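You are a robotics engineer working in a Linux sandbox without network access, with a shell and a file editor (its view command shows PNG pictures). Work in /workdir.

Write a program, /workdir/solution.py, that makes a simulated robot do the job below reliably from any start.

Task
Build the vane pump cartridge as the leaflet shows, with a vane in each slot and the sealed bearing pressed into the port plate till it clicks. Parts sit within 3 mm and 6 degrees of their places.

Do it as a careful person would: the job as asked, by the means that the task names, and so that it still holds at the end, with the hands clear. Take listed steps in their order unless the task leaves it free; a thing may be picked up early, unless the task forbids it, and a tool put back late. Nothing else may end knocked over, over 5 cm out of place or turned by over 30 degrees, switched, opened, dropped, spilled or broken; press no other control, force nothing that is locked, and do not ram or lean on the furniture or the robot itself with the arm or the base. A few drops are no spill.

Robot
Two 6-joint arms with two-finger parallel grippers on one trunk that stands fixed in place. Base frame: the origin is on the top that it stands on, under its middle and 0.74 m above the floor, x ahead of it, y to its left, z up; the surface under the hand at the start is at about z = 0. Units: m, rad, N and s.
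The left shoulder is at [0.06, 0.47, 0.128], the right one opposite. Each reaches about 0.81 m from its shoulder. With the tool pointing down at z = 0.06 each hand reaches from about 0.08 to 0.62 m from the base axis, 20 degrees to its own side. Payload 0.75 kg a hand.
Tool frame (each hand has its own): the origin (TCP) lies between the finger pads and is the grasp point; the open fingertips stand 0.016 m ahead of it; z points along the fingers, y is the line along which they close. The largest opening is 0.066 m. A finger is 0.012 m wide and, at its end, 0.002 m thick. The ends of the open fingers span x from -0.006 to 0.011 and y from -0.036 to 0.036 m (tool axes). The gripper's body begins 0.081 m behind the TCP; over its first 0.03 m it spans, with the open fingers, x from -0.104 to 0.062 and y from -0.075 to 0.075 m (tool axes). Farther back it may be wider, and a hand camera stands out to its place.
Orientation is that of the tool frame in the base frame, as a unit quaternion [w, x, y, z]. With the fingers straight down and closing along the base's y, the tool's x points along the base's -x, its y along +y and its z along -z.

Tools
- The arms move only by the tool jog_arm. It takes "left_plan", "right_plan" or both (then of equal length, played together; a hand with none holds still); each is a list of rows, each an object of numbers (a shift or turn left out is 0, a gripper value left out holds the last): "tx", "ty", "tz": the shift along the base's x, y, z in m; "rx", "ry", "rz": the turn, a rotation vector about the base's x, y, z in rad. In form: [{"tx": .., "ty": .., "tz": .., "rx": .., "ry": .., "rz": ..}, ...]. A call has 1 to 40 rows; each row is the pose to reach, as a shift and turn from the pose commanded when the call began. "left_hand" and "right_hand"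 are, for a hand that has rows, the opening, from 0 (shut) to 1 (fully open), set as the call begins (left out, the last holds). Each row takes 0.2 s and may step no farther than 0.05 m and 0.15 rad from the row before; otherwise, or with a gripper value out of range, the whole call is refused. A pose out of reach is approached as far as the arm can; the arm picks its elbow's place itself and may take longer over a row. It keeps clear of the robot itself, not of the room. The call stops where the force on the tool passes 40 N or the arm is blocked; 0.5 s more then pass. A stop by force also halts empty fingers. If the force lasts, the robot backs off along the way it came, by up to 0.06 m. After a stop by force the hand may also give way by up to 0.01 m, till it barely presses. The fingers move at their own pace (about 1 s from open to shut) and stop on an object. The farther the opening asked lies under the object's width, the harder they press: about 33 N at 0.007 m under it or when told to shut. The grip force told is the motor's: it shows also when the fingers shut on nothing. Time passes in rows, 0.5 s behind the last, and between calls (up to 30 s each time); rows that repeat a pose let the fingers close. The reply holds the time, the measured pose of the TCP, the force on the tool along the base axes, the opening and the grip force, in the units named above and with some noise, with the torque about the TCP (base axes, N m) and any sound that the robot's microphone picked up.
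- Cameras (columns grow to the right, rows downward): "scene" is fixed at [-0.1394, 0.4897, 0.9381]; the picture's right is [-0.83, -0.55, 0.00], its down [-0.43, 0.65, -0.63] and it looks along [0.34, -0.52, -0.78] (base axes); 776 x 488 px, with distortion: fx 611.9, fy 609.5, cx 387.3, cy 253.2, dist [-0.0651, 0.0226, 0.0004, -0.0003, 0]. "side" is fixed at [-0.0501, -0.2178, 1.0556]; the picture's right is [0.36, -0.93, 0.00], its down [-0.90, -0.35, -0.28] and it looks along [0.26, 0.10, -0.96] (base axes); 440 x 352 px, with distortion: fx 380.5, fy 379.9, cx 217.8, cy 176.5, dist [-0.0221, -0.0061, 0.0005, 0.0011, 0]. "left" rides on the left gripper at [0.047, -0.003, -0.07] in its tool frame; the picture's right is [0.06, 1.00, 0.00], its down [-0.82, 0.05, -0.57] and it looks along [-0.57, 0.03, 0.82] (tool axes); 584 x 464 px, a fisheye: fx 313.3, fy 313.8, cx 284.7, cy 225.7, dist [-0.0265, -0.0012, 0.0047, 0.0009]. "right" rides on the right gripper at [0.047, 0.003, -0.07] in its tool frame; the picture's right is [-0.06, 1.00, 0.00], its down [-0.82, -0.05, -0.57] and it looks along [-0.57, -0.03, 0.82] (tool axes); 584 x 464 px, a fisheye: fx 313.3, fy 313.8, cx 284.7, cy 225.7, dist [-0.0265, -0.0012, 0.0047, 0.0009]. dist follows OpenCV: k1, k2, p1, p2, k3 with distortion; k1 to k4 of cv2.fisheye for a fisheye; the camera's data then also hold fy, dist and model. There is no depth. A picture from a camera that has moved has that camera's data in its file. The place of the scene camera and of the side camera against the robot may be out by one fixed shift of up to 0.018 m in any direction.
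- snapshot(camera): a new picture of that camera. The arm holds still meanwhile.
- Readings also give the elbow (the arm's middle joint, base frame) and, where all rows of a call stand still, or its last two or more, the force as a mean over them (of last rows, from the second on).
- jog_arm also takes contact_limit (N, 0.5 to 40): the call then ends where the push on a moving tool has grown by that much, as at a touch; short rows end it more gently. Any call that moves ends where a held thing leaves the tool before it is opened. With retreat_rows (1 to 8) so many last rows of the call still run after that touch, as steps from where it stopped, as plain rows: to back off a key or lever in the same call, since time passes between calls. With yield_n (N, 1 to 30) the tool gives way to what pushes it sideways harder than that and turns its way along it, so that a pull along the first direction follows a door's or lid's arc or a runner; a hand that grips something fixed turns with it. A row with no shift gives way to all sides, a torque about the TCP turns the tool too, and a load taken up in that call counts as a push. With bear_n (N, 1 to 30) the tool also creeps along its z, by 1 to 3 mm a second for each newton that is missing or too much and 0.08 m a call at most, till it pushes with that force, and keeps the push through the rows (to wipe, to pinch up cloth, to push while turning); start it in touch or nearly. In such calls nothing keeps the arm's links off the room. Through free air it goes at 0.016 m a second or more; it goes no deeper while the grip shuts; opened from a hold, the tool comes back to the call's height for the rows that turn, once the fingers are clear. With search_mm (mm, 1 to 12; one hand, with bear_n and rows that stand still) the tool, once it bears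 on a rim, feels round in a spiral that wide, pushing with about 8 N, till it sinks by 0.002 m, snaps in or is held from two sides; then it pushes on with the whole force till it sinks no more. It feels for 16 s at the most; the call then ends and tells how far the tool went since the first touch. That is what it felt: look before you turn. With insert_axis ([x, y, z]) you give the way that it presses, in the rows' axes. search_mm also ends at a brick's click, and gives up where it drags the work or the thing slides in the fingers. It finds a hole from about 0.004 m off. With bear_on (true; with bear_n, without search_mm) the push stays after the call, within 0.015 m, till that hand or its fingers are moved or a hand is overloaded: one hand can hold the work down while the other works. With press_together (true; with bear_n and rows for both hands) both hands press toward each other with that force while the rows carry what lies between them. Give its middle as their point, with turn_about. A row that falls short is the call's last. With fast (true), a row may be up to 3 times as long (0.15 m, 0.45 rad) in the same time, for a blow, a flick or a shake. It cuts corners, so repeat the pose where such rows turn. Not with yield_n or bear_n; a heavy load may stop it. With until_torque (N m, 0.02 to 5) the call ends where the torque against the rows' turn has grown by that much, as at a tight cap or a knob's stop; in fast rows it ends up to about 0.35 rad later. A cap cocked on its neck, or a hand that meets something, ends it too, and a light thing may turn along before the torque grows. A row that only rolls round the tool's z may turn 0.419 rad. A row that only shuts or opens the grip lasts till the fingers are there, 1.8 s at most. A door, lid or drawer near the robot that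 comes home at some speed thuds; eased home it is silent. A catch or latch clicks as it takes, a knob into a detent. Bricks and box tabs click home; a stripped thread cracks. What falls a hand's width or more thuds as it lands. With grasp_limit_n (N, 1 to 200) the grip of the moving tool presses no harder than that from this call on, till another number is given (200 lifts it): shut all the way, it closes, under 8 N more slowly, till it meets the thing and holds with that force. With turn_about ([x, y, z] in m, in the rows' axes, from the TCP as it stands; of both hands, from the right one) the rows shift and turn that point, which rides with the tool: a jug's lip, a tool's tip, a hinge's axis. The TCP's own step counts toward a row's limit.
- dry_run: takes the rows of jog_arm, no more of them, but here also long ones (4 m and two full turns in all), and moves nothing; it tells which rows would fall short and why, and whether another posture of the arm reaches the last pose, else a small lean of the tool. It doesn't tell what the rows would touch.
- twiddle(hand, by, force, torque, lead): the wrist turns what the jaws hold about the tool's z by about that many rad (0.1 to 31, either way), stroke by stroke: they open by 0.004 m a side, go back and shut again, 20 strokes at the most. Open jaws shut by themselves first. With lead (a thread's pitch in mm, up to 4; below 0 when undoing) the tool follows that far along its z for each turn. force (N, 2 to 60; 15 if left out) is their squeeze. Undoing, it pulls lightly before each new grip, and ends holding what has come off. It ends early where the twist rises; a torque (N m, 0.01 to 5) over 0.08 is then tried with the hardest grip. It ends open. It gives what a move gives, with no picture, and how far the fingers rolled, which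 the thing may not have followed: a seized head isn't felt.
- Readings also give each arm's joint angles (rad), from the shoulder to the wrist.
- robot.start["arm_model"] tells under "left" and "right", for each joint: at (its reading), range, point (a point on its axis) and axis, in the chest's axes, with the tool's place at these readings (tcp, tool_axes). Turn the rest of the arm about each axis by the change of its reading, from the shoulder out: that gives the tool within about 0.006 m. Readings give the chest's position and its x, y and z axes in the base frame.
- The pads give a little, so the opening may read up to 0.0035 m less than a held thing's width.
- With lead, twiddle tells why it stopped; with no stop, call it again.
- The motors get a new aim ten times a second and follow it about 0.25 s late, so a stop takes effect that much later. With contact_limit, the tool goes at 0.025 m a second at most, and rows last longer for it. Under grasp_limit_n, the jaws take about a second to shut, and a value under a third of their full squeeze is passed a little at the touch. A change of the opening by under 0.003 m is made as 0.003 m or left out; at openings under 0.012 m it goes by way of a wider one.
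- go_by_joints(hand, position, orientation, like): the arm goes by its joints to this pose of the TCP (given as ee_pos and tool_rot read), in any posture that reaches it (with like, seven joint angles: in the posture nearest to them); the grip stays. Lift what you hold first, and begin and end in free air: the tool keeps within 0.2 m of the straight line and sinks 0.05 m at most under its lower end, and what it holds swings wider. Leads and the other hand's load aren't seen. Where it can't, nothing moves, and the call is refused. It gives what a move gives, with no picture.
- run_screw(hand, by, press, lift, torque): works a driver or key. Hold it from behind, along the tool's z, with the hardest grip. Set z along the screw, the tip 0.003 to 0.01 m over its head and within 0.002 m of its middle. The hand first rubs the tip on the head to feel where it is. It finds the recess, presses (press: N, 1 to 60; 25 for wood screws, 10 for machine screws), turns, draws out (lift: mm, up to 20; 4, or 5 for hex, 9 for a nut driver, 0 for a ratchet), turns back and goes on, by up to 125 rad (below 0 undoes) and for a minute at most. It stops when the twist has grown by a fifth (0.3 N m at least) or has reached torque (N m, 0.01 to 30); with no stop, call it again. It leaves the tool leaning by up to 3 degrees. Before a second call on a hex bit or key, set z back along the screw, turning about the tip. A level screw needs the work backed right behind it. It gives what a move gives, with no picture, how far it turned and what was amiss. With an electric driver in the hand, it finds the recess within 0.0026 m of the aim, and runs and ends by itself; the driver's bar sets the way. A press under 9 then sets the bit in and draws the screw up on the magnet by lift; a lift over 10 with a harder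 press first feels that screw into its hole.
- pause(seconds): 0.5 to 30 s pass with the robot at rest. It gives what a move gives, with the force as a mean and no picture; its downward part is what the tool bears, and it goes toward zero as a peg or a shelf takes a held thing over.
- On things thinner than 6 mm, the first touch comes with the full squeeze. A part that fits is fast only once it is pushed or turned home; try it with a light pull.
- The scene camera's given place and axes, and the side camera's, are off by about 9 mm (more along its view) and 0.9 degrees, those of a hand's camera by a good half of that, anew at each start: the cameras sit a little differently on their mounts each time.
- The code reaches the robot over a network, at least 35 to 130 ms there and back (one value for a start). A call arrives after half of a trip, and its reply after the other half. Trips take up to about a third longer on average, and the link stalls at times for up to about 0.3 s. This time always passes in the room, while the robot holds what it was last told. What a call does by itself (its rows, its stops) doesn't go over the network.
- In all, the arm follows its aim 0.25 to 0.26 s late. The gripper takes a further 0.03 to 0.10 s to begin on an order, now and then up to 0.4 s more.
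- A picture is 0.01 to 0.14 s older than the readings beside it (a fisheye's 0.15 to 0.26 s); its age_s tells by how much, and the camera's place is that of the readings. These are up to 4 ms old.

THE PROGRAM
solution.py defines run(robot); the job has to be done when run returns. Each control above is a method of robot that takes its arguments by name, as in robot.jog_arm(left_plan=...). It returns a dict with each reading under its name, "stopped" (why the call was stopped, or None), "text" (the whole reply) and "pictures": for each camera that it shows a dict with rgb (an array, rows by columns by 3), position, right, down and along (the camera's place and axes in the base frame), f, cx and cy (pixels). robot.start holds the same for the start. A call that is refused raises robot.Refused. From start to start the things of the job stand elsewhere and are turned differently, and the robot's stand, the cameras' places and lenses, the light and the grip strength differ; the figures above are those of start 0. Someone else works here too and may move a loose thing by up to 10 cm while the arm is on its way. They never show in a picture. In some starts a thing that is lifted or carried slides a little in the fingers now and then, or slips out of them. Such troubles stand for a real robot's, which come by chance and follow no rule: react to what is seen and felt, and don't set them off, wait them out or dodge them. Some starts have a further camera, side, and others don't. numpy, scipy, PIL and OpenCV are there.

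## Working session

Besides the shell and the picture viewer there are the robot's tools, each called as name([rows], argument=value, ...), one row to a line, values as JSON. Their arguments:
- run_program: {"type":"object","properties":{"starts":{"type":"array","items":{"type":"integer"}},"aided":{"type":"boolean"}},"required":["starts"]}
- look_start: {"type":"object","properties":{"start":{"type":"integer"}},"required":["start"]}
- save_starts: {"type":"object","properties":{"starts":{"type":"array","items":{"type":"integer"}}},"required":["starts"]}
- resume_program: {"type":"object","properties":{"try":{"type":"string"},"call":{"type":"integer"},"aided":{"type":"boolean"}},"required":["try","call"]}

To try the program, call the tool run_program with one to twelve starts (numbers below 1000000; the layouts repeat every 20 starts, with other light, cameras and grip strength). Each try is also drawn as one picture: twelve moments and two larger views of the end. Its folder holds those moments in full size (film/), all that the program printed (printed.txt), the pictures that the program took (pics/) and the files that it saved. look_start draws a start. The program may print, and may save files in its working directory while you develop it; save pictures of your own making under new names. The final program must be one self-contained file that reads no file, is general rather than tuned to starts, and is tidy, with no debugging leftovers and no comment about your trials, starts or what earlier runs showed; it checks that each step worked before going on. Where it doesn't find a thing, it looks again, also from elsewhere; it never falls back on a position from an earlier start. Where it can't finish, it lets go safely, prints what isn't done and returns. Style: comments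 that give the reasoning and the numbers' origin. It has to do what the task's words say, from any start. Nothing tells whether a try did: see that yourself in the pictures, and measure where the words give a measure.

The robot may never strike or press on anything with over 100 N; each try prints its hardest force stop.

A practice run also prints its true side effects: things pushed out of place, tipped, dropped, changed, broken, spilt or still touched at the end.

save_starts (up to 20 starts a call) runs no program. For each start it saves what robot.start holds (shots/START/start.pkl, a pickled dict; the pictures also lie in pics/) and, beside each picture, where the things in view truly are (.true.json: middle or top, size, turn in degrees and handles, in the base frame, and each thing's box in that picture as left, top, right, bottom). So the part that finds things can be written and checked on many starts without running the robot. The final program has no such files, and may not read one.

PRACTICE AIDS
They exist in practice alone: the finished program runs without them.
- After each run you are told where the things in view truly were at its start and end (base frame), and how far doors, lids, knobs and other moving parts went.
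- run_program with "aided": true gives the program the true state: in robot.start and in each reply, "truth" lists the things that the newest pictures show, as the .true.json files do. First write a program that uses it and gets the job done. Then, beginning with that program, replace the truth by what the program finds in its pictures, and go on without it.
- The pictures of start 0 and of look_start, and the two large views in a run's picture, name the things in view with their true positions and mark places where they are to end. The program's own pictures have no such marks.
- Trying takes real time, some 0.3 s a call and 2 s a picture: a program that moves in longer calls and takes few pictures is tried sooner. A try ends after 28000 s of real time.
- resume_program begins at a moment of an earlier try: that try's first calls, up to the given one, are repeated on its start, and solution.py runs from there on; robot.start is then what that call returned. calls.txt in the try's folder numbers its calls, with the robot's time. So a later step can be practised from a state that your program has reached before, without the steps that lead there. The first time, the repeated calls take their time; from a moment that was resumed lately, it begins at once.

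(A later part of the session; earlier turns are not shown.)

```bash
cd /workdir/dev; cat p4_survey.py p5_plan.py
```

```text
# --------------------------------------------------------------------------------------
# Finding the things, and calibrating the arms on them
# --------------------------------------------------------------------------------------

# How far the entries of Arm.errors are expected to lie from zero: joint offsets, the give of
# four joints (per N m), and the tool's own place.
ERROR_SPREAD = np.r_[np.full(6, 2 * DEG), np.array([0.3, 0.3, 1, 1]) * DEG, np.full(3, 3 * MM), np.full(3, 0.5 * DEG)]


FAINT, SURE = 0.2, 0.55         # merits of a search: look-alikes reach 0.4, the things themselves 0.7 to 2


def guesses_round(model, T):
    """T and its turns about the model's axis that a search on the plan can't tell from it."""
    if model.disc:
        return turned(T, model.period, 7.5)
    return [T, T @ spin(np.pi / 2)] if model is FIXTURE else [T]


def agreed(views, model, T, others, slack):
    """Fits a guess in the nearest views that show much of it; the best fit comes first."""
    fits = []
    for view in sorted(views, key=lambda v: norm(v.T[:3, 3] - T[:3, 3])):
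        P, _, _ = visible_edges(view, model, T, others)
        if len(P) > 0.4 * len(model.outline(apply(inverse(T), view.T[:3, 3]) / MM)) and norm(view.T[:3, 3] - T[:3, 3]) < 0.55 and len(fits) < 4:
            if not fits and tilt_of(T) > 10 * DEG:          # its turn shows only once its slant is about right
                T = fit_roughly(view, model, guesses_round(model, T), others, slack).T
            fits.append(fit_roughly(view, model, [T] if fits else guesses_round(model, T), others, slack))
            T = fits[0].T
    return sorted(fits, key=lambda f: -f.score)


def fit_roughly(view, model, guesses, others, slack):
    """slack: 1 where the arm is calibrated (good to 8 mm and 2 degrees), 3 before that."""
    tipped = tilt_of(guesses[0]) > 10 * DEG             # which way, the search tells only roughly
    spread = slack * np.array([8, 8, 6, 2 + 3 * tipped, 2 + 3 * tipped, 3])
    found = fit_best(view, model, guesses, spread, round(5000 * slack * MM / norm(view.T[:3, 3] - guesses[0][:3, 3])), others)
    return fit(view, model, found.T, spread, others, reach=10 if slack > 1 else 6) if slack > 1 or tipped else found


def peaks(view, response, least, apart, most):
    """The lines of sight, each going down by 1, to the highest peaks of a picture's response."""
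    rays = []
    while response.max() > least and len(rays) < most:
        at = cv2.minMaxLoc(response)[3]
        cv2.circle(response, at, apart, 0, -1)
        ray = view.T[:3, :3] @ view.ray(at)
        if ray[2] < -0.55:                  # else it is too far off, or beyond the bench
            rays.append(ray / -ray[2])
    return rays


def busy_patches(view, others, height):
    """Where the view has many edges that no known thing accounts for: points at that height."""
    edges, eye = np.linalg.norm(view.field(), axis=2), view.T[:3, 3]
    for model, T in others:
        uv = view.project(apply(inverse(view.T) @ T, model.cloud))
        cv2.fillConvexPoly(edges, cv2.convexHull(uv.clip(-2000, 2000).astype(np.int32)), 0)
    return [eye + ray * (eye[2] - height) for ray in peaks(view, cv2.GaussianBlur(edges, (0, 0), 14), 0.15, 35, 6)]


def black_patches(view, others):
    """Where the view has black patches of a vane's size: for each, a point on its line of sight
    and that line's direction.  The point is at the height of the face that the patch lies on."""
    black = ((view.blackness(view.channels[..., 0]) > 0.8) & view.free).astype(np.float32)
    response = cv2.GaussianBlur(black, (0, 0), 3.5) - cv2.GaussianBlur(black, (0, 0), 13)
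    eye, patches = view.T[:3, 3], []
    for ray in peaks(view, response, 0.2, 14, 40):
        # A vane's middle is about 7 mm over what it lies on.
        trail = eye + ray * (eye[2] - np.arange(90, 6, -1)[:, None] * MM)
        lands = np.any([model.solid(apply(inverse(T), trail - 7.5 * MM * UP) / MM) for model, T in others if model.solid], 0)
        middle = trail[lands.argmax() if lands.any() else -1]
        if all(norm(middle[:2] - T[:2, 3]) > {VANE: 0.012, MAST: 0.06, FOOT: 0.16}.get(model, 0) for model, T in others):
            patches.append((middle + 7 * MM * ray, ray))
    return patches


def leaning_places(view, model, fell):
    """Lists of (score, pose) of a round part that has come down aslant, up to 0.1 m from where it
    fell: with its lowest point near the bench, on the fixture's deck or on the ring."""
    plan = Plan(view, fell[:2], 0.14)
    near = np.hypot(plan.x - fell[0], plan.y - fell[1]) < 0.1
    slants = [pitch(tilt * DEG) for tilt in range(12, 70, 11)]
    return [[place for T in slants for place in plan.search(model, shift(z=height * MM - model.bottom(T)) @ T, near)]
            for height in (5, DECK, DECK + RING_H)]


def likely_places(view, model, others, fell):
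    """Lists of (score, pose), one for each way in which the thing may lie: on the bench and, if
    it may have fallen from the point fell, on the other things."""
    if isinstance(model, Vane):
        slid = [max((slide(view, model, T, 8) for T in turned(shift(*foot - model.middle[2] * (ray + UP)), np.pi, 15)),
                    key=lambda f: f.score) for foot, ray in black_patches(view, others)]
        return [[(f.score, f.T) for f in slid]]
    if isinstance(model, Toppled):
        fits = [fit_best(view, model, [T @ rest for T in turned(shift(*point[:2]), 2 * np.pi, 6)], (15, 15, 6, 2, 2, 4), 20)
                for point in busy_patches(view, others, model.middle[2]) for rest in model.rests]
        return [[(f.score, f.T) for f in fits if f.count > 80]]
    # Farther off than the camera is high, things are too foreshortened to search for.
    eye = view.T[:3, 3]
    plan = Plan(view, eye[:2] + 0.5 * eye[2] * view.T[:2, 2], eye[2])
    covered = [plan.under(other, T) for other, T in others]
    free = np.ones(plan.x.shape, bool) & ~np.any(covered, 0)
    lists = [plan.search(model, rest, free) for rest in model.rests]
    if fell is not None:
        lists += [[place for (other, T), cells in zip(others, covered) if cells.any() for height in other.ledges
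                   for place in plan.search(model, shift(z=T[2, 3] + height * MM) @ rest, cells)] for rest in model.rests]
        lists += leaning_places(view, model, fell)
    return lists


def merit_of(model, fits):
    """The sum of the scores over what chance gives, so that a look-alike that fits from one side
    only loses.  A hole may have a vane's outline, but is not as black; the ring, the plate and
    the bearing have outlines in common, but only the plate is brass, where it doesn't glare."""
    merit = 0
    for f in fits:
        colour = 1
        if isinstance(model, Vane):
            inside = f.view.colours(f.T, model.middle / MM + model.high * [[-0.5, 0, 0.2], [0, 0, 0.3], [0.5, 0, 0.2]])
            colour = f.view.blackness(inside.mean(1).max(initial=0))
        elif model.disc:
            brass = f.view.brassiness(f.T, model.top[:, :3] * [0.85, 0.85, 1])
            colour = 1 if (brass > 0.2 if model is PLATE else brass < 0.6) else 0.5
        merit += colour * f.score - 0.4
    return merit


def is_taken(model, T, others):
    """Whether a thing at T would lie where a like one is known to, or well inside another."""
    inner = apply(T, model.middle) + 4 * MM * UP
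    return any(norm((T - known)[:2, 3]) < 0.009 if other.name == model.name
               else other.solid and other.solid(apply(inverse(known), inner) / MM) for other, known in others)


def search(views, model, others=(), slack=1, fell=None, guesses=()):
    """The merit of the likeliest place of a thing, and its fits there, best first.  A merit
    under FAINT means that the thing isn't in the views."""
    places = list(guesses)
    for lists in zip(*(likely_places(view, model, others, fell) for view in views)):
        tried = []
        for _, T in sorted(sum(lists, []), key=lambda place: -place[0]):
            if len(tried) < 3 and all(norm(T[:3, 3] - t[:3, 3]) > 0.02 for t in tried):
                tried.append(T)
        places += tried
    best = (0, [])
    for T in places:
        fits = agreed(views, model, T, others, slack)
        log('    %s merit %.2f' % (model.name, merit_of(model, fits)), T[:3, 3] / MM, fits and fits[0].T[:3, 3] / MM, ['%.2f' % f.score for f in fits], 'tilt %.0f' % (tilt_of(T) / DEG), ['%.0f' % (tilt_of(f.T) / DEG) for f in fits])
        # A fit has found something else if it has left the height of its guess by more than the arm can err.
        if fits and abs(model.bottom(fits[0].T) - model.bottom(T)) < 0.018 * slack and not is_taken(model, fits[0].T, others):
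            best = max(best, (merit_of(model, fits), fits), key=lambda rated: rated[0])
    return best


def rack_places(rack):
    return [rack @ shift((k - 2.5) * RACK_PITCH * MM, 0, RACK_FLOOR * MM) @ spin(np.pi / 2) for k in range(6)]


def slot_is_filled(view, T):
    """Whether there is a vane at T in a view from straight above: an empty slot shows the brass
    plate under it, and is less than half grey."""
    points = list(product(np.linspace(0, 5.5, 6), (-1.2, 0, 1.2), [VANE_H]))
    log('   slot', len(view.colours(T, points)), 'grey %.2f' % view.greyness(T, points))
    return view.greyness(T, points) > 0.62


def sticks_out(view, T):
    """Whether the vane whose place is T lies over 2.6 mm outside it.  Seen from straight above,
    its grey then covers the brass there."""
    log('   sticks r', next((round(VANE_R + d, 1) for d in np.arange(-1, 6, .1) if view.greyness(T, [(7 + d, y, 23) for y in (-.8, 0, .8)]) < .5), None))
    return view.greyness(T, [(VANE_W / 2 + 2.6, y, VANE_H - 1) for y in (-0.8, 0, 0.8)]) > 0.5


def faces_are_clear(view, fixture, rotor):
    """Whether, seen from straight above, nothing lies on the ring and the rotor or leans out of a
    slot.  Within 1.5 mm a vane's edge changes the brightness nearly fourfold, a reflection on
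    the steel less than twofold."""
    paths = ([(fixture, arc(36.5, DECK + RING_H, 190, span=(a + 15, a + 165))) for a in (0, 180)]
             + [(rotor, arc(22, ROTOR_FACE, 24, span=(a + 14, a + 46))) for a in range(0, 360, 60)]
             + [(rotor, arc(10.3, ROTOR_FACE, 130))])
    greys = [np.log(view.colours(T, path).mean(1) + 15) for T, path in paths]
    log('   faces', np.array([abs(grey[3:] - grey[:-3]).max(initial=0) for grey in greys]))
    return all(abs(grey[3:] - grey[:-3]).max(initial=0) < np.log(2.2) for grey in greys)


def find_leaflet(views):
    """The leaflet's pose to about 12 mm: where it is brighter inside its outline than outside."""
    up = LEAFLET_SLOPE / norm(LEAFLET_SLOPE)
    rim = [(t * LEAFLET_SLOPE + [0, y, 0], up * (1 - 2 * t)) for t in (0, 1) for y in np.linspace(-190, 190, 6)]
    rim += [(t * LEAFLET_SLOPE + [0, 210 * s, 0], np.array([0, -s, 0])) for t in (0.1, 0.35, 0.6, 0.85) for s in (1, -1)]
    pairs = np.array([[point + s * 12 * inward for point, inward in rim] for s in (1, -1)]) * MM
    spots = np.stack(np.meshgrid(np.arange(0.35, 0.75, 0.012), np.arange(-0.5, 0.5, 0.012), 0), -1).reshape(-1, 3)
    yaws = np.arange(-30, 31, 3) * DEG
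    score = np.zeros((len(yaws), len(spots)))
    for view in views:
        paper = cv2.morphologyEx(view.channels[..., 0], cv2.MORPH_CLOSE, np.ones((7, 7)))      # without the print
        for k, yaw in enumerate(yaws):
            P = apply(inverse(view.T), apply(spin(yaw), pairs)[:, :, None] + spots).astype(np.float32)
            uv = view.project(P).astype(np.float32)
            inner, outer = (cv2.remap(paper, at[..., 0], at[..., 1], cv2.INTER_NEAREST) + 1 for at in uv)
            score[k] += (np.clip(inner / outer - 1, -0.25, 0.25) * view.sees(uv).all(0)).sum(0)
    k, j = np.unravel_index(score.argmax(), score.shape)
    log('leaflet', score.max(), spots[j], yaws[k] / DEG)
    return pose(None, spots[j]) @ spin(yaws[k])


def calibrate(arms, sightings):
    """Fits both arms' errors so that each thing stands flat on the bench, in one place for
    all views.  sightings: for each model, its fits."""
    terms = []
    for k, (model, fits) in enumerate(sightings.items()):
        for f in fits:
            R, p = f.seen[:3, :3], f.seen[:3, 3]
            apart = yaw_of(fits[0].T) - yaw_of(f.T)
            seen = f.seen @ spin(apart - wrap(apart, model.period))
            carry = np.block([[R, np.cross(p, R.T).T], [np.zeros((3, 3)), R]])
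            # On top of the fit's own scatter: play in the joints, and 0.4 % of the distance.
            scatter = carry @ np.linalg.inv(f.information) @ carry.T + np.diag((UNITS * np.repeat([0.3, 0.12], 3)) ** 2)
            scatter[:3, :3] += np.outer(p, p) * 0.004 ** 2
            terms.append((k, f.view, seen, np.linalg.inv(np.linalg.cholesky(scatter))))
    views = {view for _, view, _, _ in terms}
    first = np.array([[*fits[0].T[:2, 3], yaw_of(fits[0].T)] for fits in sightings.values()])

    def unpack(x):
        return dict(zip(arms, x[:32].reshape(2, 16) * ERROR_SPREAD)), first + x[32:].reshape(-1, 3) * 0.01

    def misfit(x):
        errors, places = unpack(x)
        cameras = {view: view.arm.tool_at(view.q, errors[view.arm]) @ view.arm.mount for view in views}
        things = [inverse(shift(*p[:2]) @ spin(p[2])) for p in places]
        return np.concatenate([x[:32]] + [W @ untwist(seen @ things[k] @ cameras[view]) for k, view, seen, W in terms])

    start = np.r_[np.concatenate([arm.errors / ERROR_SPREAD for arm in arms]), np.zeros(first.size)]
    solved = least_squares(misfit, start, loss="soft_l1", f_scale=2.0, max_nfev=15)
    errors, places = unpack(solved.x)
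    log('calibrated', len(terms), 'rms %.2f' % np.sqrt(np.mean(solved.fun[32:] ** 2)), 'prior %.1f' % (solved.fun[:32] ** 2).sum())
    for arm in arms:
        arm.errors = errors[arm]
    return {model: shift(*p[:2]) @ spin(p[2]) for model, p in zip(sightings, places)}


# --------------------------------------------------------------------------------------
# Choosing the arm and the grasp
# --------------------------------------------------------------------------------------

PICK_RISE = 45          # mm: the hand comes down on a part from this high
# The corners of the gripper's body and of its camera (in the tool's frame).
HAND_CORNERS = np.array([(x, s * y, z) for x, y, z in ((-104, 75, -81), (62, 75, -81), (65, 25, -58), (78, 25, -77))
                         for s in (1, -1)]) * MM


class Thing:
    def __init__(self, model, T):
        self.model, self.T = model, T
        self.handled = False            # once it has been in the fingers, it may have fallen anywhere


class Grasp:
    """A way to hold a part (mm and degrees in the part's frame).

    The fingers close across width at the point at, their tips down to the height floor, and
    stand gap clear of it on either side when open.  The hand is turned by yaw, and leans about
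    its closing line: towards its camera for a lean below zero.
    """

    def __init__(self, at, floor, width, gap, yaw, lean, cost):
        height = floor + 7 * np.cos(lean * DEG) + 5 * abs(np.sin(lean * DEG))
        self.tool = shift(at[0] * MM, at[1] * MM, height * MM) @ spin(yaw * DEG) @ pitch(lean * DEG) @ DOWN @ inverse(PADS)
        self.width, self.opening, self.cost = width, width + 2 * gap, cost


def hand_clearance(points, opening):
    """How far (mm) the nearest of the points (m, in the tool's frame) is from the hand.  The
    body and the camera get 8 mm extra, for the arm's errors of angle."""
    x, y, back = points[:, 0] / MM, abs(points[:, 1]) / MM, 16 - points[:, 2] / MM
    out = y - opening / 2
    fingers = np.max([-back, -2.4 - 0.36 * back - x, x - np.interp(back, [0, 33, 42], [7.7, 14.3, 24]),
                      0.09 * np.minimum(back, 40) - out, out - np.interp(back, [0, 33, 42], [2.2, 16.7, 30])], 0)
    body = np.max([97 - back, -104 - x, x - 62, y - 75], 0) - 8
    camera = np.max([72 - back, 25 - x, x - 78, y - 32], 0) - 8
    return np.min([fingers, body, camera], initial=99)


def all_grasps():
    leans = [(lean, (lean / 20) ** 2) for lean in (-42, -35, -28, -20, -10, 0, 10, 20, 30)]
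    around = range(0, 360, 15)
    grasps = {model: [Grasp((0, 0), floor, width, gap, yaw, lean, cost) for yaw in around for lean, cost in leans]
              for model, floor, width, gap in ((ROTOR, 48, 12, 10), (BEARING, 3, 28, 8))}
    # The plate is taken by its boss, best where no fingertip can catch in a port.
    grasps[PLATE] = [Grasp((0, 0), PLATE_H + 1.5, 36, 7, yaw, lean, cost + 2 * (15 < yaw % 180 < 65))
                     for yaw in around for lean, cost in leans]
    # The ring is wider than the hand opens, so it is taken by its wall, best where both of
    # the wall's faces are parallel: on the axes of its oval bore.
    grasps[RING] = []
    for a in np.array(around) * DEG:
        at = (42 + bore(a)) / 2 * np.array([np.cos(a), np.sin(a)])
        grasps[RING] += [Grasp(at, 5, 42 - bore(a), 8, a / DEG + side, lean, 2 * cost + 2 * abs(np.sin(2 * a)))
                         for side in (90, -90) for lean, cost in leans]
    grasps = {model: [g for g in some if hand_clearance(apply(inverse(g.tool), model.cloud), g.opening) > 1]
              for model, some in grasps.items()}
    # A vane's +x side goes outwards: with the camera there, and leaning that way, the shaft
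    # neither hides the slot nor meets the fingers.  They open no wider than they must, for the pins.
    grasps[VANE] = [Grasp((0, 0), 14, VANE_T, 4, 180, lean, ((lean + 12) / 15) ** 2) for lean in range(-35, 21, 5)]
    for model in FALLEN:
        grasps[model] = [fallen_grasp(model, lean, cost) for lean, cost in leans]
    # By its ends, for a vane that lies alongside something.
    for model in (FLAT_VANE, EDGEWISE_VANE):
        grasps[model] += [Grasp((0, 0), max(model.high[2] - 10, 0), VANE_H, 4, 90, lean, cost + 3) for lean, cost in leans]
    return grasps


def fallen_grasp(model, lean, cost, x=0):
    """The rotor is taken across its middle, where its weight has no lever; a vane at x from its
    middle, with the fingertips down on the bench if it lies flat."""
    if model is TOPPLED_ROTOR:
        return Grasp((0, 0), 19, 54, 6, 0, lean, cost)
    return Grasp((x, 0), max(model.high[2] - 10, 0), 2 * model.high[1], 4, 0, lean, cost)


GRASPS = all_grasps()
# To stand a part up, the hand takes it leaning back by 38 degrees, and sets it down leaning
# forward by 52: so the body first, and then the camera, stay 12 mm off the bench.
RIGHTING = {model: [fallen_grasp(model, 38, 0, x=7)] for model in FALLEN}
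# The fingertips, 22 mm apart, stand on the bearing's outer race, on either side of the shaft.
PRESSES = [Grasp((0, 0), BEARING_H, 22, 0, yaw, lean, (lean / 6) ** 2) for yaw in range(0, 360, 15) for lean in (-15, -8, 0, 8)]


def room_for(tool, openings, cloud):
    """How far (mm) the hand is from the nearest point of the cloud."""
    near = apply(inverse(tool), cloud[np.linalg.norm(cloud - tool[:3, 3], axis=1) < 0.25])
    return min(hand_clearance(near, opening) for opening in openings)


def strain(arm, tool, grasp, rise, cloud):
    """The cost of working at that tool pose and up to rise (mm) above; infinite if the arm
    can't, or if the hand would meet the bench or a point of the cloud.  As the hand comes
    straight down, its closing line has to be about level."""
    top = shift(z=rise * MM) @ tool
    lowest = apply(tool, HAND_CORNERS)[:, 2].min() / MM
    if lowest < 8 or abs(tool[2, 1]) > 0.16 or not (arm.reaches(top) and arm.reaches(tool)):
        return np.inf
    room = room_for(tool, (grasp.width, grasp.opening), cloud)
    if room < -1:                       # up to that, the cloud's own errors may be to blame
        return np.inf
    # A nearly straight elbow or wrist follows less well, as does the last joint near its stop;
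    # and what has failed may fail again.
    q = arm.joints_for(tool)
    snags = sum(norm((T - tool)[:3, 3]) < 0.02 and norm(rotvec(inverse(T) @ tool)) < 20 * DEG for T in arm.snags)
    return ((max(arm.stretch(top) - 0.55, 0) / 0.02) ** 2 + 8 * max(0.7 - q[4], 0) + 12 * max(abs(q[5]) - 2.83, 0)
            + 0.5 * max(6 - room, 0) + 4 * max(1 - room, 0) + 0.3 * max(25 - lowest, 0) + 3 * snags ** 2)


def alike(model, T):
    """The poses in which a part looks as it does in T."""
    return [T @ spin(a) for a in np.arange(0, 2 * np.pi - 1e-6, model.period or 15 * DEG)]


class Way:
    """An arm's way to carry a part from the pose start to the pose end."""

    def __init__(self, arm, grasp, start, end, cost):
        self.arm, self.grasp, self.start, self.end, self.cost = arm, grasp, start, end, cost


def holds(arms, grasps, poses, rise, cloud):
    """All (cost, arm, grasp, pose) that are possible at one of the poses, cheapest first."""
    tried = [(g.cost + strain(arm, T @ g.tool, g, rise, cloud), arm, g, T) for arm in arms for g in grasps for T in poses]
    return sorted((h for h in tried if h[0] < np.inf), key=lambda h: h[0])


def direct_way(model, start, endings, cloud):
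    """The cheapest way from start to one of the endings (see holds) in one grasp, or None."""
    best = None
    for cost, arm, grasp, end in endings:
        if best and cost >= best.cost - 0.3:
            break
        for T in alike(model, start):
            total = cost + strain(arm, T @ grasp.tool, grasp, PICK_RISE, cloud)
            if total < (best.cost if best else np.inf):
                best = Way(arm, grasp, T, end, total)
    return best


def way_to_the_bench(model, beginnings, endings, spots, cloud):
    """The way from one of the beginnings to one of the spots from which there is a direct way
    on to one of the endings, or None."""
    best = None
    for extra, spot in spots if beginnings and endings else ():
        if best and extra >= best.cost - beginnings[0][0] - endings[0][0] - 1:
            break
        for end in turned(spot, 2 * np.pi, 30):
            first = min(((cost + strain(arm, end @ g.tool, g, PICK_RISE, cloud), arm, g, T) for cost, arm, g, T in beginnings[:3]),
                        key=lambda h: h[0])
            onward = first[0] < np.inf and direct_way(model, end, endings[:3], cloud)
            if onward and extra + first[0] + onward.cost < (best.cost if best else np.inf):
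                best = Way(*first[1:], end, extra + first[0] + onward.cost)
    return best


def free_spots(model, things, near):
    """Free places on the bench for a part, with their cost, cheapest first."""
    taken = np.vstack([apply(t.T, t.model.cloud) for t in things])[:, :2]
    spots = []
    for x, y in product(np.arange(0.12, 0.46, 0.02), np.arange(-0.36, 0.37, 0.02)):
        room = np.linalg.norm(taken - [x, y], axis=1).min() - model.high[0] * MM
        if room > 0.035 and not any(t.model.covers(apply(inverse(t.T), [x, y, 0]) / MM) for t in things):
            spots.append((10 * norm(near[:2] - [x, y]) + 50 * max(0.06 - room, 0), shift(x, y)))
    return sorted(spots, key=lambda s: s[0])
```

```bash
cd /workdir/dev; sed -n 1,360p p6_job.py
```

```text
# --------------------------------------------------------------------------------------
# The job
# --------------------------------------------------------------------------------------

ORDER = [RING, ROTOR] + [VANE] * 6 + [PLATE, BEARING]          # as on the leaflet
CARRY = 0.125           # things travel this high: the finished cartridge is 104 mm tall
DETOUR = 3              # the cost (see strain) of setting a part down and taking it afresh
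PATIENCE = 20           # steps that one part may take; with nothing amiss it takes two or three
# Where the right hand looks over the bench from: x, y, and its yaw and lean in degrees.
STATIONS = [(0.28, -0.44, 90, 0), (0.28, -0.27, 90, 0), (0.2, -0.16, 15, -20), (0.28, -0.1, 90, 0)]
# The places that it looks at more closely for what those looks have missed.
NOOKS = [(0.42, -0.08), (0.16, -0.1), (0.48, -0.32), (0.24, -0.36), (0.03, -0.24)]
# How it looks at a place: degrees aside of the arm's heading, lean, distance.
ROUND = [(0, 0, 0.25), (50, 0, 0.25), (-50, 0, 0.25)]
ROUND_FIXTURE = [(45, -4, 0.22), (0, 6, 0.2), (-45, -4, 0.22), (0, -29, 0.25)]


class Seat:
    """Where a part goes (mm).

    height: of its underside over the bench when it is home.  From there: entry, where it
    meets its fit; caught, from where it slides home by itself; release, where it is let go;
    rest, where it then stays; clear, from where on it may swing.  push: how far the command
    goes on past the release, to seat it.  slack: how far it may be off when it enters (mm and
    degrees), well within the chamfers.
    """

    def __init__(self, height, entry, caught, release, rest, clear, push, slack):
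        self.height, self.entry, self.caught, self.release, self.rest = height, entry, caught, release, rest
        self.clear, self.push, self.slack = clear, push, np.array(slack)


SEATS = {
    RING: Seat(DECK, PIN_TOP - DECK, 20, 0, 0, 68, 3, (0.7, 0.7, 3, 1.2, 1.2, 0.9)),
    ROTOR: Seat(DECK - STUB, RING_H, 7, 0, 0, 57, 3, (0.8, 0.8, 3, 1.2, 1.2, 2)),
    VANE: Seat(DECK, RING_H, 18, 13, 0, 67, 0, (0.9, 0.7, 2.5, 1.2, 2, 1.5)),
    PLATE: Seat(DECK + RING_H, SHAFT_TOP - ROTOR_FACE, 7, 0, 0, 67, 3, (0.7, 0.7, 3, 1.2, 1.2, 0.9)),
    BEARING: Seat(DECK + RING_H + SEAT_FLOOR, SHAFT_TOP - ROTOR_FACE - SEAT_FLOOR, 9, 4, 1, 53, 0, (0.6, 0.6, 3, 1.2, 1.2, 99)),
}


def carry_along(things, T):
    """Moves a group of things so that the first one is at T."""
    change = T @ inverse(things[0].T)
    for thing in things:
        thing.T = rigid(change @ thing.T)


class Hold:
    """A part in the fingers.  T is its pose in the tool's frame, as last measured; gripped is
    the one that the next measurement starts from."""

    def __init__(self, arm, grasp, thing):
        self.arm, self.grasp, self.thing = arm, grasp, thing
        self.T = self.gripped = shift(y=-self.off_centre(thing.T)) @ inverse(arm.tool) @ thing.T

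    def off_centre(self, place):
        """How far a part at that place is from midway between the fingers, where they bring it."""
        return (inverse(self.arm.tool) @ place @ self.grasp.tool)[1, 3]

    @property
    def place(self):
        return self.arm.tool @ self.T

    def tool_for(self, place):
        return place @ inverse(self.T)

    def check(self):
        if self.arm.opening < self.grasp.width - 3.5:          # the pads give by up to that much
            raise Setback(f"the {self.thing.model.name} has slipped out")

    def measure(self, view):
        """Finds the part in the fingers: it may have slid down there, swung about the pads or
        turned about its axis."""
        self.check()
        model, tool = self.thing.model, self.arm.tool
        expected = tool @ self.gripped
        if len(visible_edges(view, model, expected)[0]) < 25:       # the fingers hide it
            return

        def worth(f):
            """A move has to fit better than none, and can't be one through a finger."""
            return f.score * (abs(self.off_centre(f.T)) < 0.003) - 8 * norm((f.T - expected)[:3, 3])

        spread = (0.7, 0.8, 2.5, 1.5, 2.5, 1.5)
        found = max((fit_best(view, model, [shift(z=-slid * MM) @ expected], spread, reach)
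                     for slid, reach in ((0, 5), (0, 24), (5, 10), (10, 10))), key=worth)
        if worth(found) < 0.55:
            swung = [tool @ PADS @ pitch(a * DEG) @ inverse(PADS) @ self.gripped for a in range(-30, 31, 6)]
            wide = fit_best(view, model, swung, (1.5, 1.5, 4, 4, 4, 4), 24)
            log('  wide %.2f %.2f' % (found.score, wide.score))
            found = wide if worth(wide) > worth(found) + 0.1 else found
        turn = further_turn(view, model, found.T) if model.disc and model.period else 0
        if abs(turn) > 1.5 * DEG:
            log('  turn %.0f' % (turn / DEG))
            found = fit(view, model, found.T @ spin(turn), spread, reach=3)
        log('  held', model.name, 'score %.2f n %d' % (found.score, found.count), untwist(inverse(self.place) @ found.T) / UNITS, 'w %.1f y %.1f' % (view.opening, self.off_centre(found.T) / MM))
        show(view, model, found.T)
        if found.score < 0.3:
            raise Setback(f"the {model.name} has turned in the fingers")
        if found.score > 0.5:
            self.T = rigid(inverse(tool) @ found.T)
            if norm(untwist(inverse(self.gripped) @ self.T) / UNITS) > 5:
                self.gripped = self.T


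class Job:
    def __init__(self, robot):
        self.arms = [Arm(robot, side) for side in ("right", "left")]
        self.busy = None                # the arm that is out over the bench
        self.hold = None                # what it holds
        self.things = []                # all whose place is known
        self.stack = []                 # of these, the fixture and what is seated on it
        self.racked = []                # and the rack with the vanes still in it
        self.missing = []               # groups of things that have to be found again
        self.vanes_checked = False

    def thing(self, model):
        return next(t for t in self.things if t.model is model)

    def others(self, *but):
        return [(t.model, t.T) for t in self.things if t not in but]

    def cloud(self, *but):
        return np.vstack([np.empty((0, 3))] + [apply(T, model.cloud) for model, T in self.others(*but)])

    def spots(self, thing):
        return free_spots(thing.model, [t for t in self.things if t is not thing], self.stack[0].T[:3, 3])

    def lose(self, things):
        self.things = [t for t in self.things if t not in things]
        self.missing.append(things)

    # ---- the arms take turns

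    def park(self, arm):
        arm.travel(shift(0.3, arm.shoulder[1], 0.27) @ DOWN, 0.2)

    def use(self, arm):
        if self.busy not in (None, arm):
            self.park(self.busy)
        self.busy = arm

    # ---- looking round

    def tour(self, arm):
        """Takes the open hand from station to station, stopping at each."""
        self.use(arm)
        arm.grip(MAX_OPENING)
        for x, y, yaw, lean in STATIONS:
            arm.travel(shift(x, y * arm.sense, 0.28) @ spin(yaw * arm.sense * DEG) @ pitch(lean * DEG) @ DOWN, 0.2)
            yield

    def circle(self, point, arm=None, sides=ROUND):
        """Views of a point from several sides, by the nearer arm if none is given."""
        arm = arm or min(self.arms, key=lambda a: norm(a.shoulder - point))
        self.use(arm)
        arm.grip(MAX_OPENING)
        heading, cloud, views = np.arctan2(*(point - arm.shoulder)[1::-1]), self.cloud(), []
        for aside, lean, distance in sides:
            # Leaning further, and from further back, the hand reaches what is far off.
            poses = [arm.facing(point, heading + arm.sense * aside * DEG, (lean - more) * DEG, distance + 0.002 * more)
                     for more in range(0, 50, 5)]
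            goal = next((T for T in poses if arm.reaches(T) and T[2, 3] > 0.135 and norm(T[:2, 3] - arm.shoulder[:2]) > 0.15
                         and room_for(T, [MAX_OPENING], cloud) > 20), None)
            if goal is not None:
                arm.travel(goal, CARRY)
                views.append(arm.look())
        return views

    def looks(self, arms):
        """Set after set of views of the bench, for as long as they are asked for."""
        for arm in arms:
            yield [arm.look() for _ in self.tour(arm)]
        for arm, (x, y) in product(arms, NOOKS):
            yield self.circle(np.array([x, y * arm.sense, 0]), arm)

    def survey(self):
        """Calibrates the arms on the fixture and finds all things."""
        self.things = [Thing(MAST, np.eye(4))] + [Thing(FOOT, shift(*arm.shoulder[:2])) for arm in self.arms]
        self.missing = []
        # The arms may start close together over the middle, so both draw back first.
        for arm in self.arms:
            arm.take_command()
            self.park(arm)
        for arm in self.arms:
            # If what lies behind the fingers is as dark as they are, it is not so everywhere.
            if not (arm.find_mount() or any(arm.find_mount() for _ in self.tour(arm))):
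                raise Setback(f"the {arm.side} camera does not show its fingers")
            log('mount', arm.mount[:3, 3] / MM)
        views, sightings = [], {FIXTURE: []}
        for arm in self.arms:
            for own in self.looks([arm]):
                views += own
                merit, fits = search(own, FIXTURE, slack=3)
                if merit > SURE:
                    break
            else:
                raise Unfinished("the fixture is nowhere to be seen")
            # These views are from the postures in which the arm will work.
            close = self.circle(np.r_[fits[0].T[:2, 3], DECK * MM], arm, ROUND_FIXTURE)
            fits += [fit_roughly(view, FIXTURE, [fits[0].T], (), 3) for view in close]
            fits = [f for f in fits if f.score > 0.6]
            if len(fits) < 3:
                raise Setback(f"the {arm.side} camera has not seen the fixture well enough")
            sightings[FIXTURE] += fits

        def recalibrate():
            places = calibrate(self.arms, sightings)
            for view in {*views, *(f.view for fits in sightings.values() for f in fits)}:
                view.T = view.arm.tool_at(view.q) @ view.arm.mount
            return places

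        fixture = Thing(FIXTURE, recalibrate()[FIXTURE])
        self.things += [fixture, Thing(LEAFLET, find_leaflet(views))]
        # The ring's outline also fits the plate, so the plate is taken out of the search first.
        best, unseen = {}, []
        for model in (RACK, BLOCK, PLATE, RING, ROTOR, BEARING):
            merit, fits = search(views, model, self.others())
            if merit > SURE:
                best[model] = fits[0]
                self.things.append(Thing(model, fits[0].T))
                if model not in (ROTOR, BEARING) and fits[0].score > 0.6:
                    sightings[model] = [f for f in fits if f.score > 0.6]
            elif model is not BLOCK:            # which is only in the way
                unseen.append(Thing(model, fits[0].T if merit > FAINT else shift(0.3)))
        places = {**{model: levelled(f.T) for model, f in best.items()}, **recalibrate()}
        for thing in self.things:
            thing.T = places.get(thing.model, thing.T)
            log(thing.model.name, untwist(thing.T) / UNITS)
        self.things += unseen
        rack = self.thing(RACK)
        self.racked = [rack] + sorted((Thing(VANE, T) for T in rack_places(rack.T)), key=lambda t: t.T[1, 3])
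        self.things += self.racked[1:]
        for thing in unseen:
            self.lose(self.racked if thing is rack else [thing])
        self.stack = [fixture]

    def find(self, group):
        """Looks for a thing where it was last, and then all over the bench."""
        thing = group[0]
        if self.inspect(thing):
            return
        kinds = [model for model in (RACK, *SEATS, *FALLEN) if model.name == thing.model.name]
        last = thing.T
        fell = last[:3, 3] if thing.handled else None
        guesses = {thing.model: [last, shift(z=-last[2, 3]) @ last]}
        if VANE in kinds:
            guesses[VANE] = guesses.get(VANE, []) + [T for T in rack_places(self.racked[0].T)
                                                     if all(norm(T[:3, 3] - t.T[:3, 3]) > 0.01 for t in self.racked[1:])]

        def likeliest(views):
            return max(((*search(views, model, self.others(), fell=fell, guesses=guesses.get(model, ())), model)
                        for model in kinds), key=lambda found: found[0])

        for views in chain([self.circle(last[:3, 3] * [1, 1, 0])], self.looks(sorted(self.arms, key=lambda a: a is not self.busy))):
            merit, fits, model = likeliest(views)
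            if FAINT < merit < 2 * SURE:
                merit, fits, model = likeliest(self.circle(fits[0].T[:3, 3]) + [fits[0].view])
            if merit > SURE:
                break
        else:
            raise Unfinished(f"the {thing.model.name} is nowhere to be seen")
        log('=== found', model.name, model.high, 'merit %.2f' % merit, untwist(fits[0].T) / UNITS)
        for f in fits: show(f.view, model, f.T, self.others())
        thing.model = model
        carry_along(group, min(alike(model, levelled(fits[0].T)), key=lambda T: norm(rotvec(inverse(last) @ T))))
        self.missing.remove(group)
        self.things += group

    # ---- measuring close up

    def sight(self, view, things, spread, reach, hidden_by=(), least=0.3):
        """Measures where a thing, or a group of them, stands now; False if it isn't there.

        A thing in its place scores 0.35 in the poorest light, the bare bench under 0.1.
        """
        first = things[0]
        model = Group(things) if len(things) > 1 else first.model
        others = [(other, T) for other, T in self.others(*things) if norm(T[:2, 3] - first.T[:2, 3]) < 0.2] + list(hidden_by)
        found = fit_best(view, model, [levelled(first.T)], spread, reach, others)
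        log('  sight', first.model.name, len(things), 'score %.2f n %d' % (found.score, found.count), untwist(inverse(first.T) @ found.T) / UNITS, 'tilt %.1f' % (tilt_of(found.T) / DEG))
        show(view, model, found.T, others)
        if found.score < least or found.count < 20:
            return False
        carry_along(things, found.T)
        return True

    def sight_rotor(self, view, hidden_by=(), widest=6):
        """Measures how the seated rotor stands now, which may have turned by widest degrees."""
        turning = self.stack[2:]
        T, others = levelled(turning[0].T), self.others(turning[0]) + list(hidden_by)
        fits = [fit(view, ROTOR, T @ spin(a * DEG), (0.4, 0.4, 0.2, 0.1, 0.1, 2), others, reach=4)
                for a in sorted(range(-widest, widest + 1, 6), key=abs)]
        # A wider turn has to show on a good part of the rotor.
        found = max(fits, key=lambda f: f.score - (0.05 + 15 / (f.count + 1)) * (f is not fits[0]))
        log('  rotor', ['%.2f' % f.score for f in fits], 'n %d' % found.count, untwist(inverse(turning[0].T) @ found.T) / UNITS)
        show(view, ROTOR, found.T, others)
        if found.score > 0.45 and found.count >= 20:
            carry_along(turning, found.T)

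    def homes(self, model):
        """The poses in which a part of that kind sits in a seat that is still empty."""
        if model is VANE:
            slots = [T @ shift(VANE_R * MM, 0, STUB * MM) for T in alike(ROTOR, self.thing(ROTOR).T)]
            return [T for T in slots if all(norm(T[:3, 3] - t.T[:3, 3]) > 0.01 for t in self.stack if t.model is VANE)]
        # On the leaflet the rotor's slots stand at 30 degrees to the line of the pins.
        return [self.stack[0].T @ shift(z=SEATS[model].height * MM) @ spin(30 * DEG if model is ROTOR else 0)]

    def look_down(self, place, hidden_by=(), lit=(0, 0)):
        """A view of the stack from straight over that place.  The metal mirrors the black hand,
        which therefore keeps off the side that is to be lit."""
        arm, top, cloud = self.busy, np.r_[place[:2, 3], (DECK + RING_H) * MM], self.cloud()
        poses = [arm.facing(top, yaw * DEG, lean * DEG, 0.16, lean * DEG) for yaw in range(0, 360, 15) for lean in (15, 25, 35)]
        poses = [T for T in poses if arm.reaches(T) and room_for(T, [MAX_OPENING], cloud) > 15]
        if not poses:
            self.use(next(other for other in self.arms if other is not arm))
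            raise Setback("the hand can't look down on the fixture")
        arm.travel(min(poses, key=lambda T: (T[:2, 0] @ lit < -0.45, norm(arm.joints_for(T) - arm.q))), CARRY)
        arm.grip(MAX_OPENING)
        view = arm.look()
        if not self.sight(view, self.stack, (3, 3, 3, 0.7, 0.7, 1.5), 14, hidden_by):
            raise Setback("the fixture is not to be seen")
        return view

    def inspect(self, thing):
        """If the part that is due was last seen over a seat, looks down on it; if it sits there,
        it joins the stack."""
        model = thing.model

        def home():
            return min(self.homes(model), key=lambda T: norm(T[:2, 3] - thing.T[:2, 3]))

        if model is not self.due or norm(home()[:2, 3] - thing.T[:2, 3]) > 0.015:
            return False
        view = self.look_down(self.stack[0].T, [(model, home())], lit=home()[:2, 0] * (model is VANE))
        if model is VANE:
            self.sight_rotor(view, widest=24)
            seen = Thing(model, home())
            seated = slot_is_filled(view, seen.T) and faces_are_clear(view, self.stack[0].T, self.thing(ROTOR).T)
        else:
            seen = Thing(model, home() @ shift(z=SEATS[model].rest * MM))
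            # From above, chamfers make a part look up to 3 mm lower than it is.
            seated = (self.sight(view, [seen], (1, 1, 4, 1.5, 1.5, 3), 5, least=0.45)
                      and np.all(abs(untwist(shift(z=2 * MM) @ inverse(home()) @ seen.T) / UNITS)
                                 < (3, 3, 4.6, 4, 4, 8 if model.period else 180)))
        log(' seated', seated, untwist(inverse(home()) @ seen.T) / UNITS)
        if seated:
            thing.T = home() @ shift(z=SEATS[model].rest * MM) @ spin(yaw_of(inverse(home()) @ seen.T) * (model is ROTOR))
            self.missing.remove([thing])
            self.things.append(thing)
            self.stack.append(thing)
        return seated

    # ---- picking up and setting down

    def pick(self, thing, way):
        arm, grasp = way.arm, way.grasp
```

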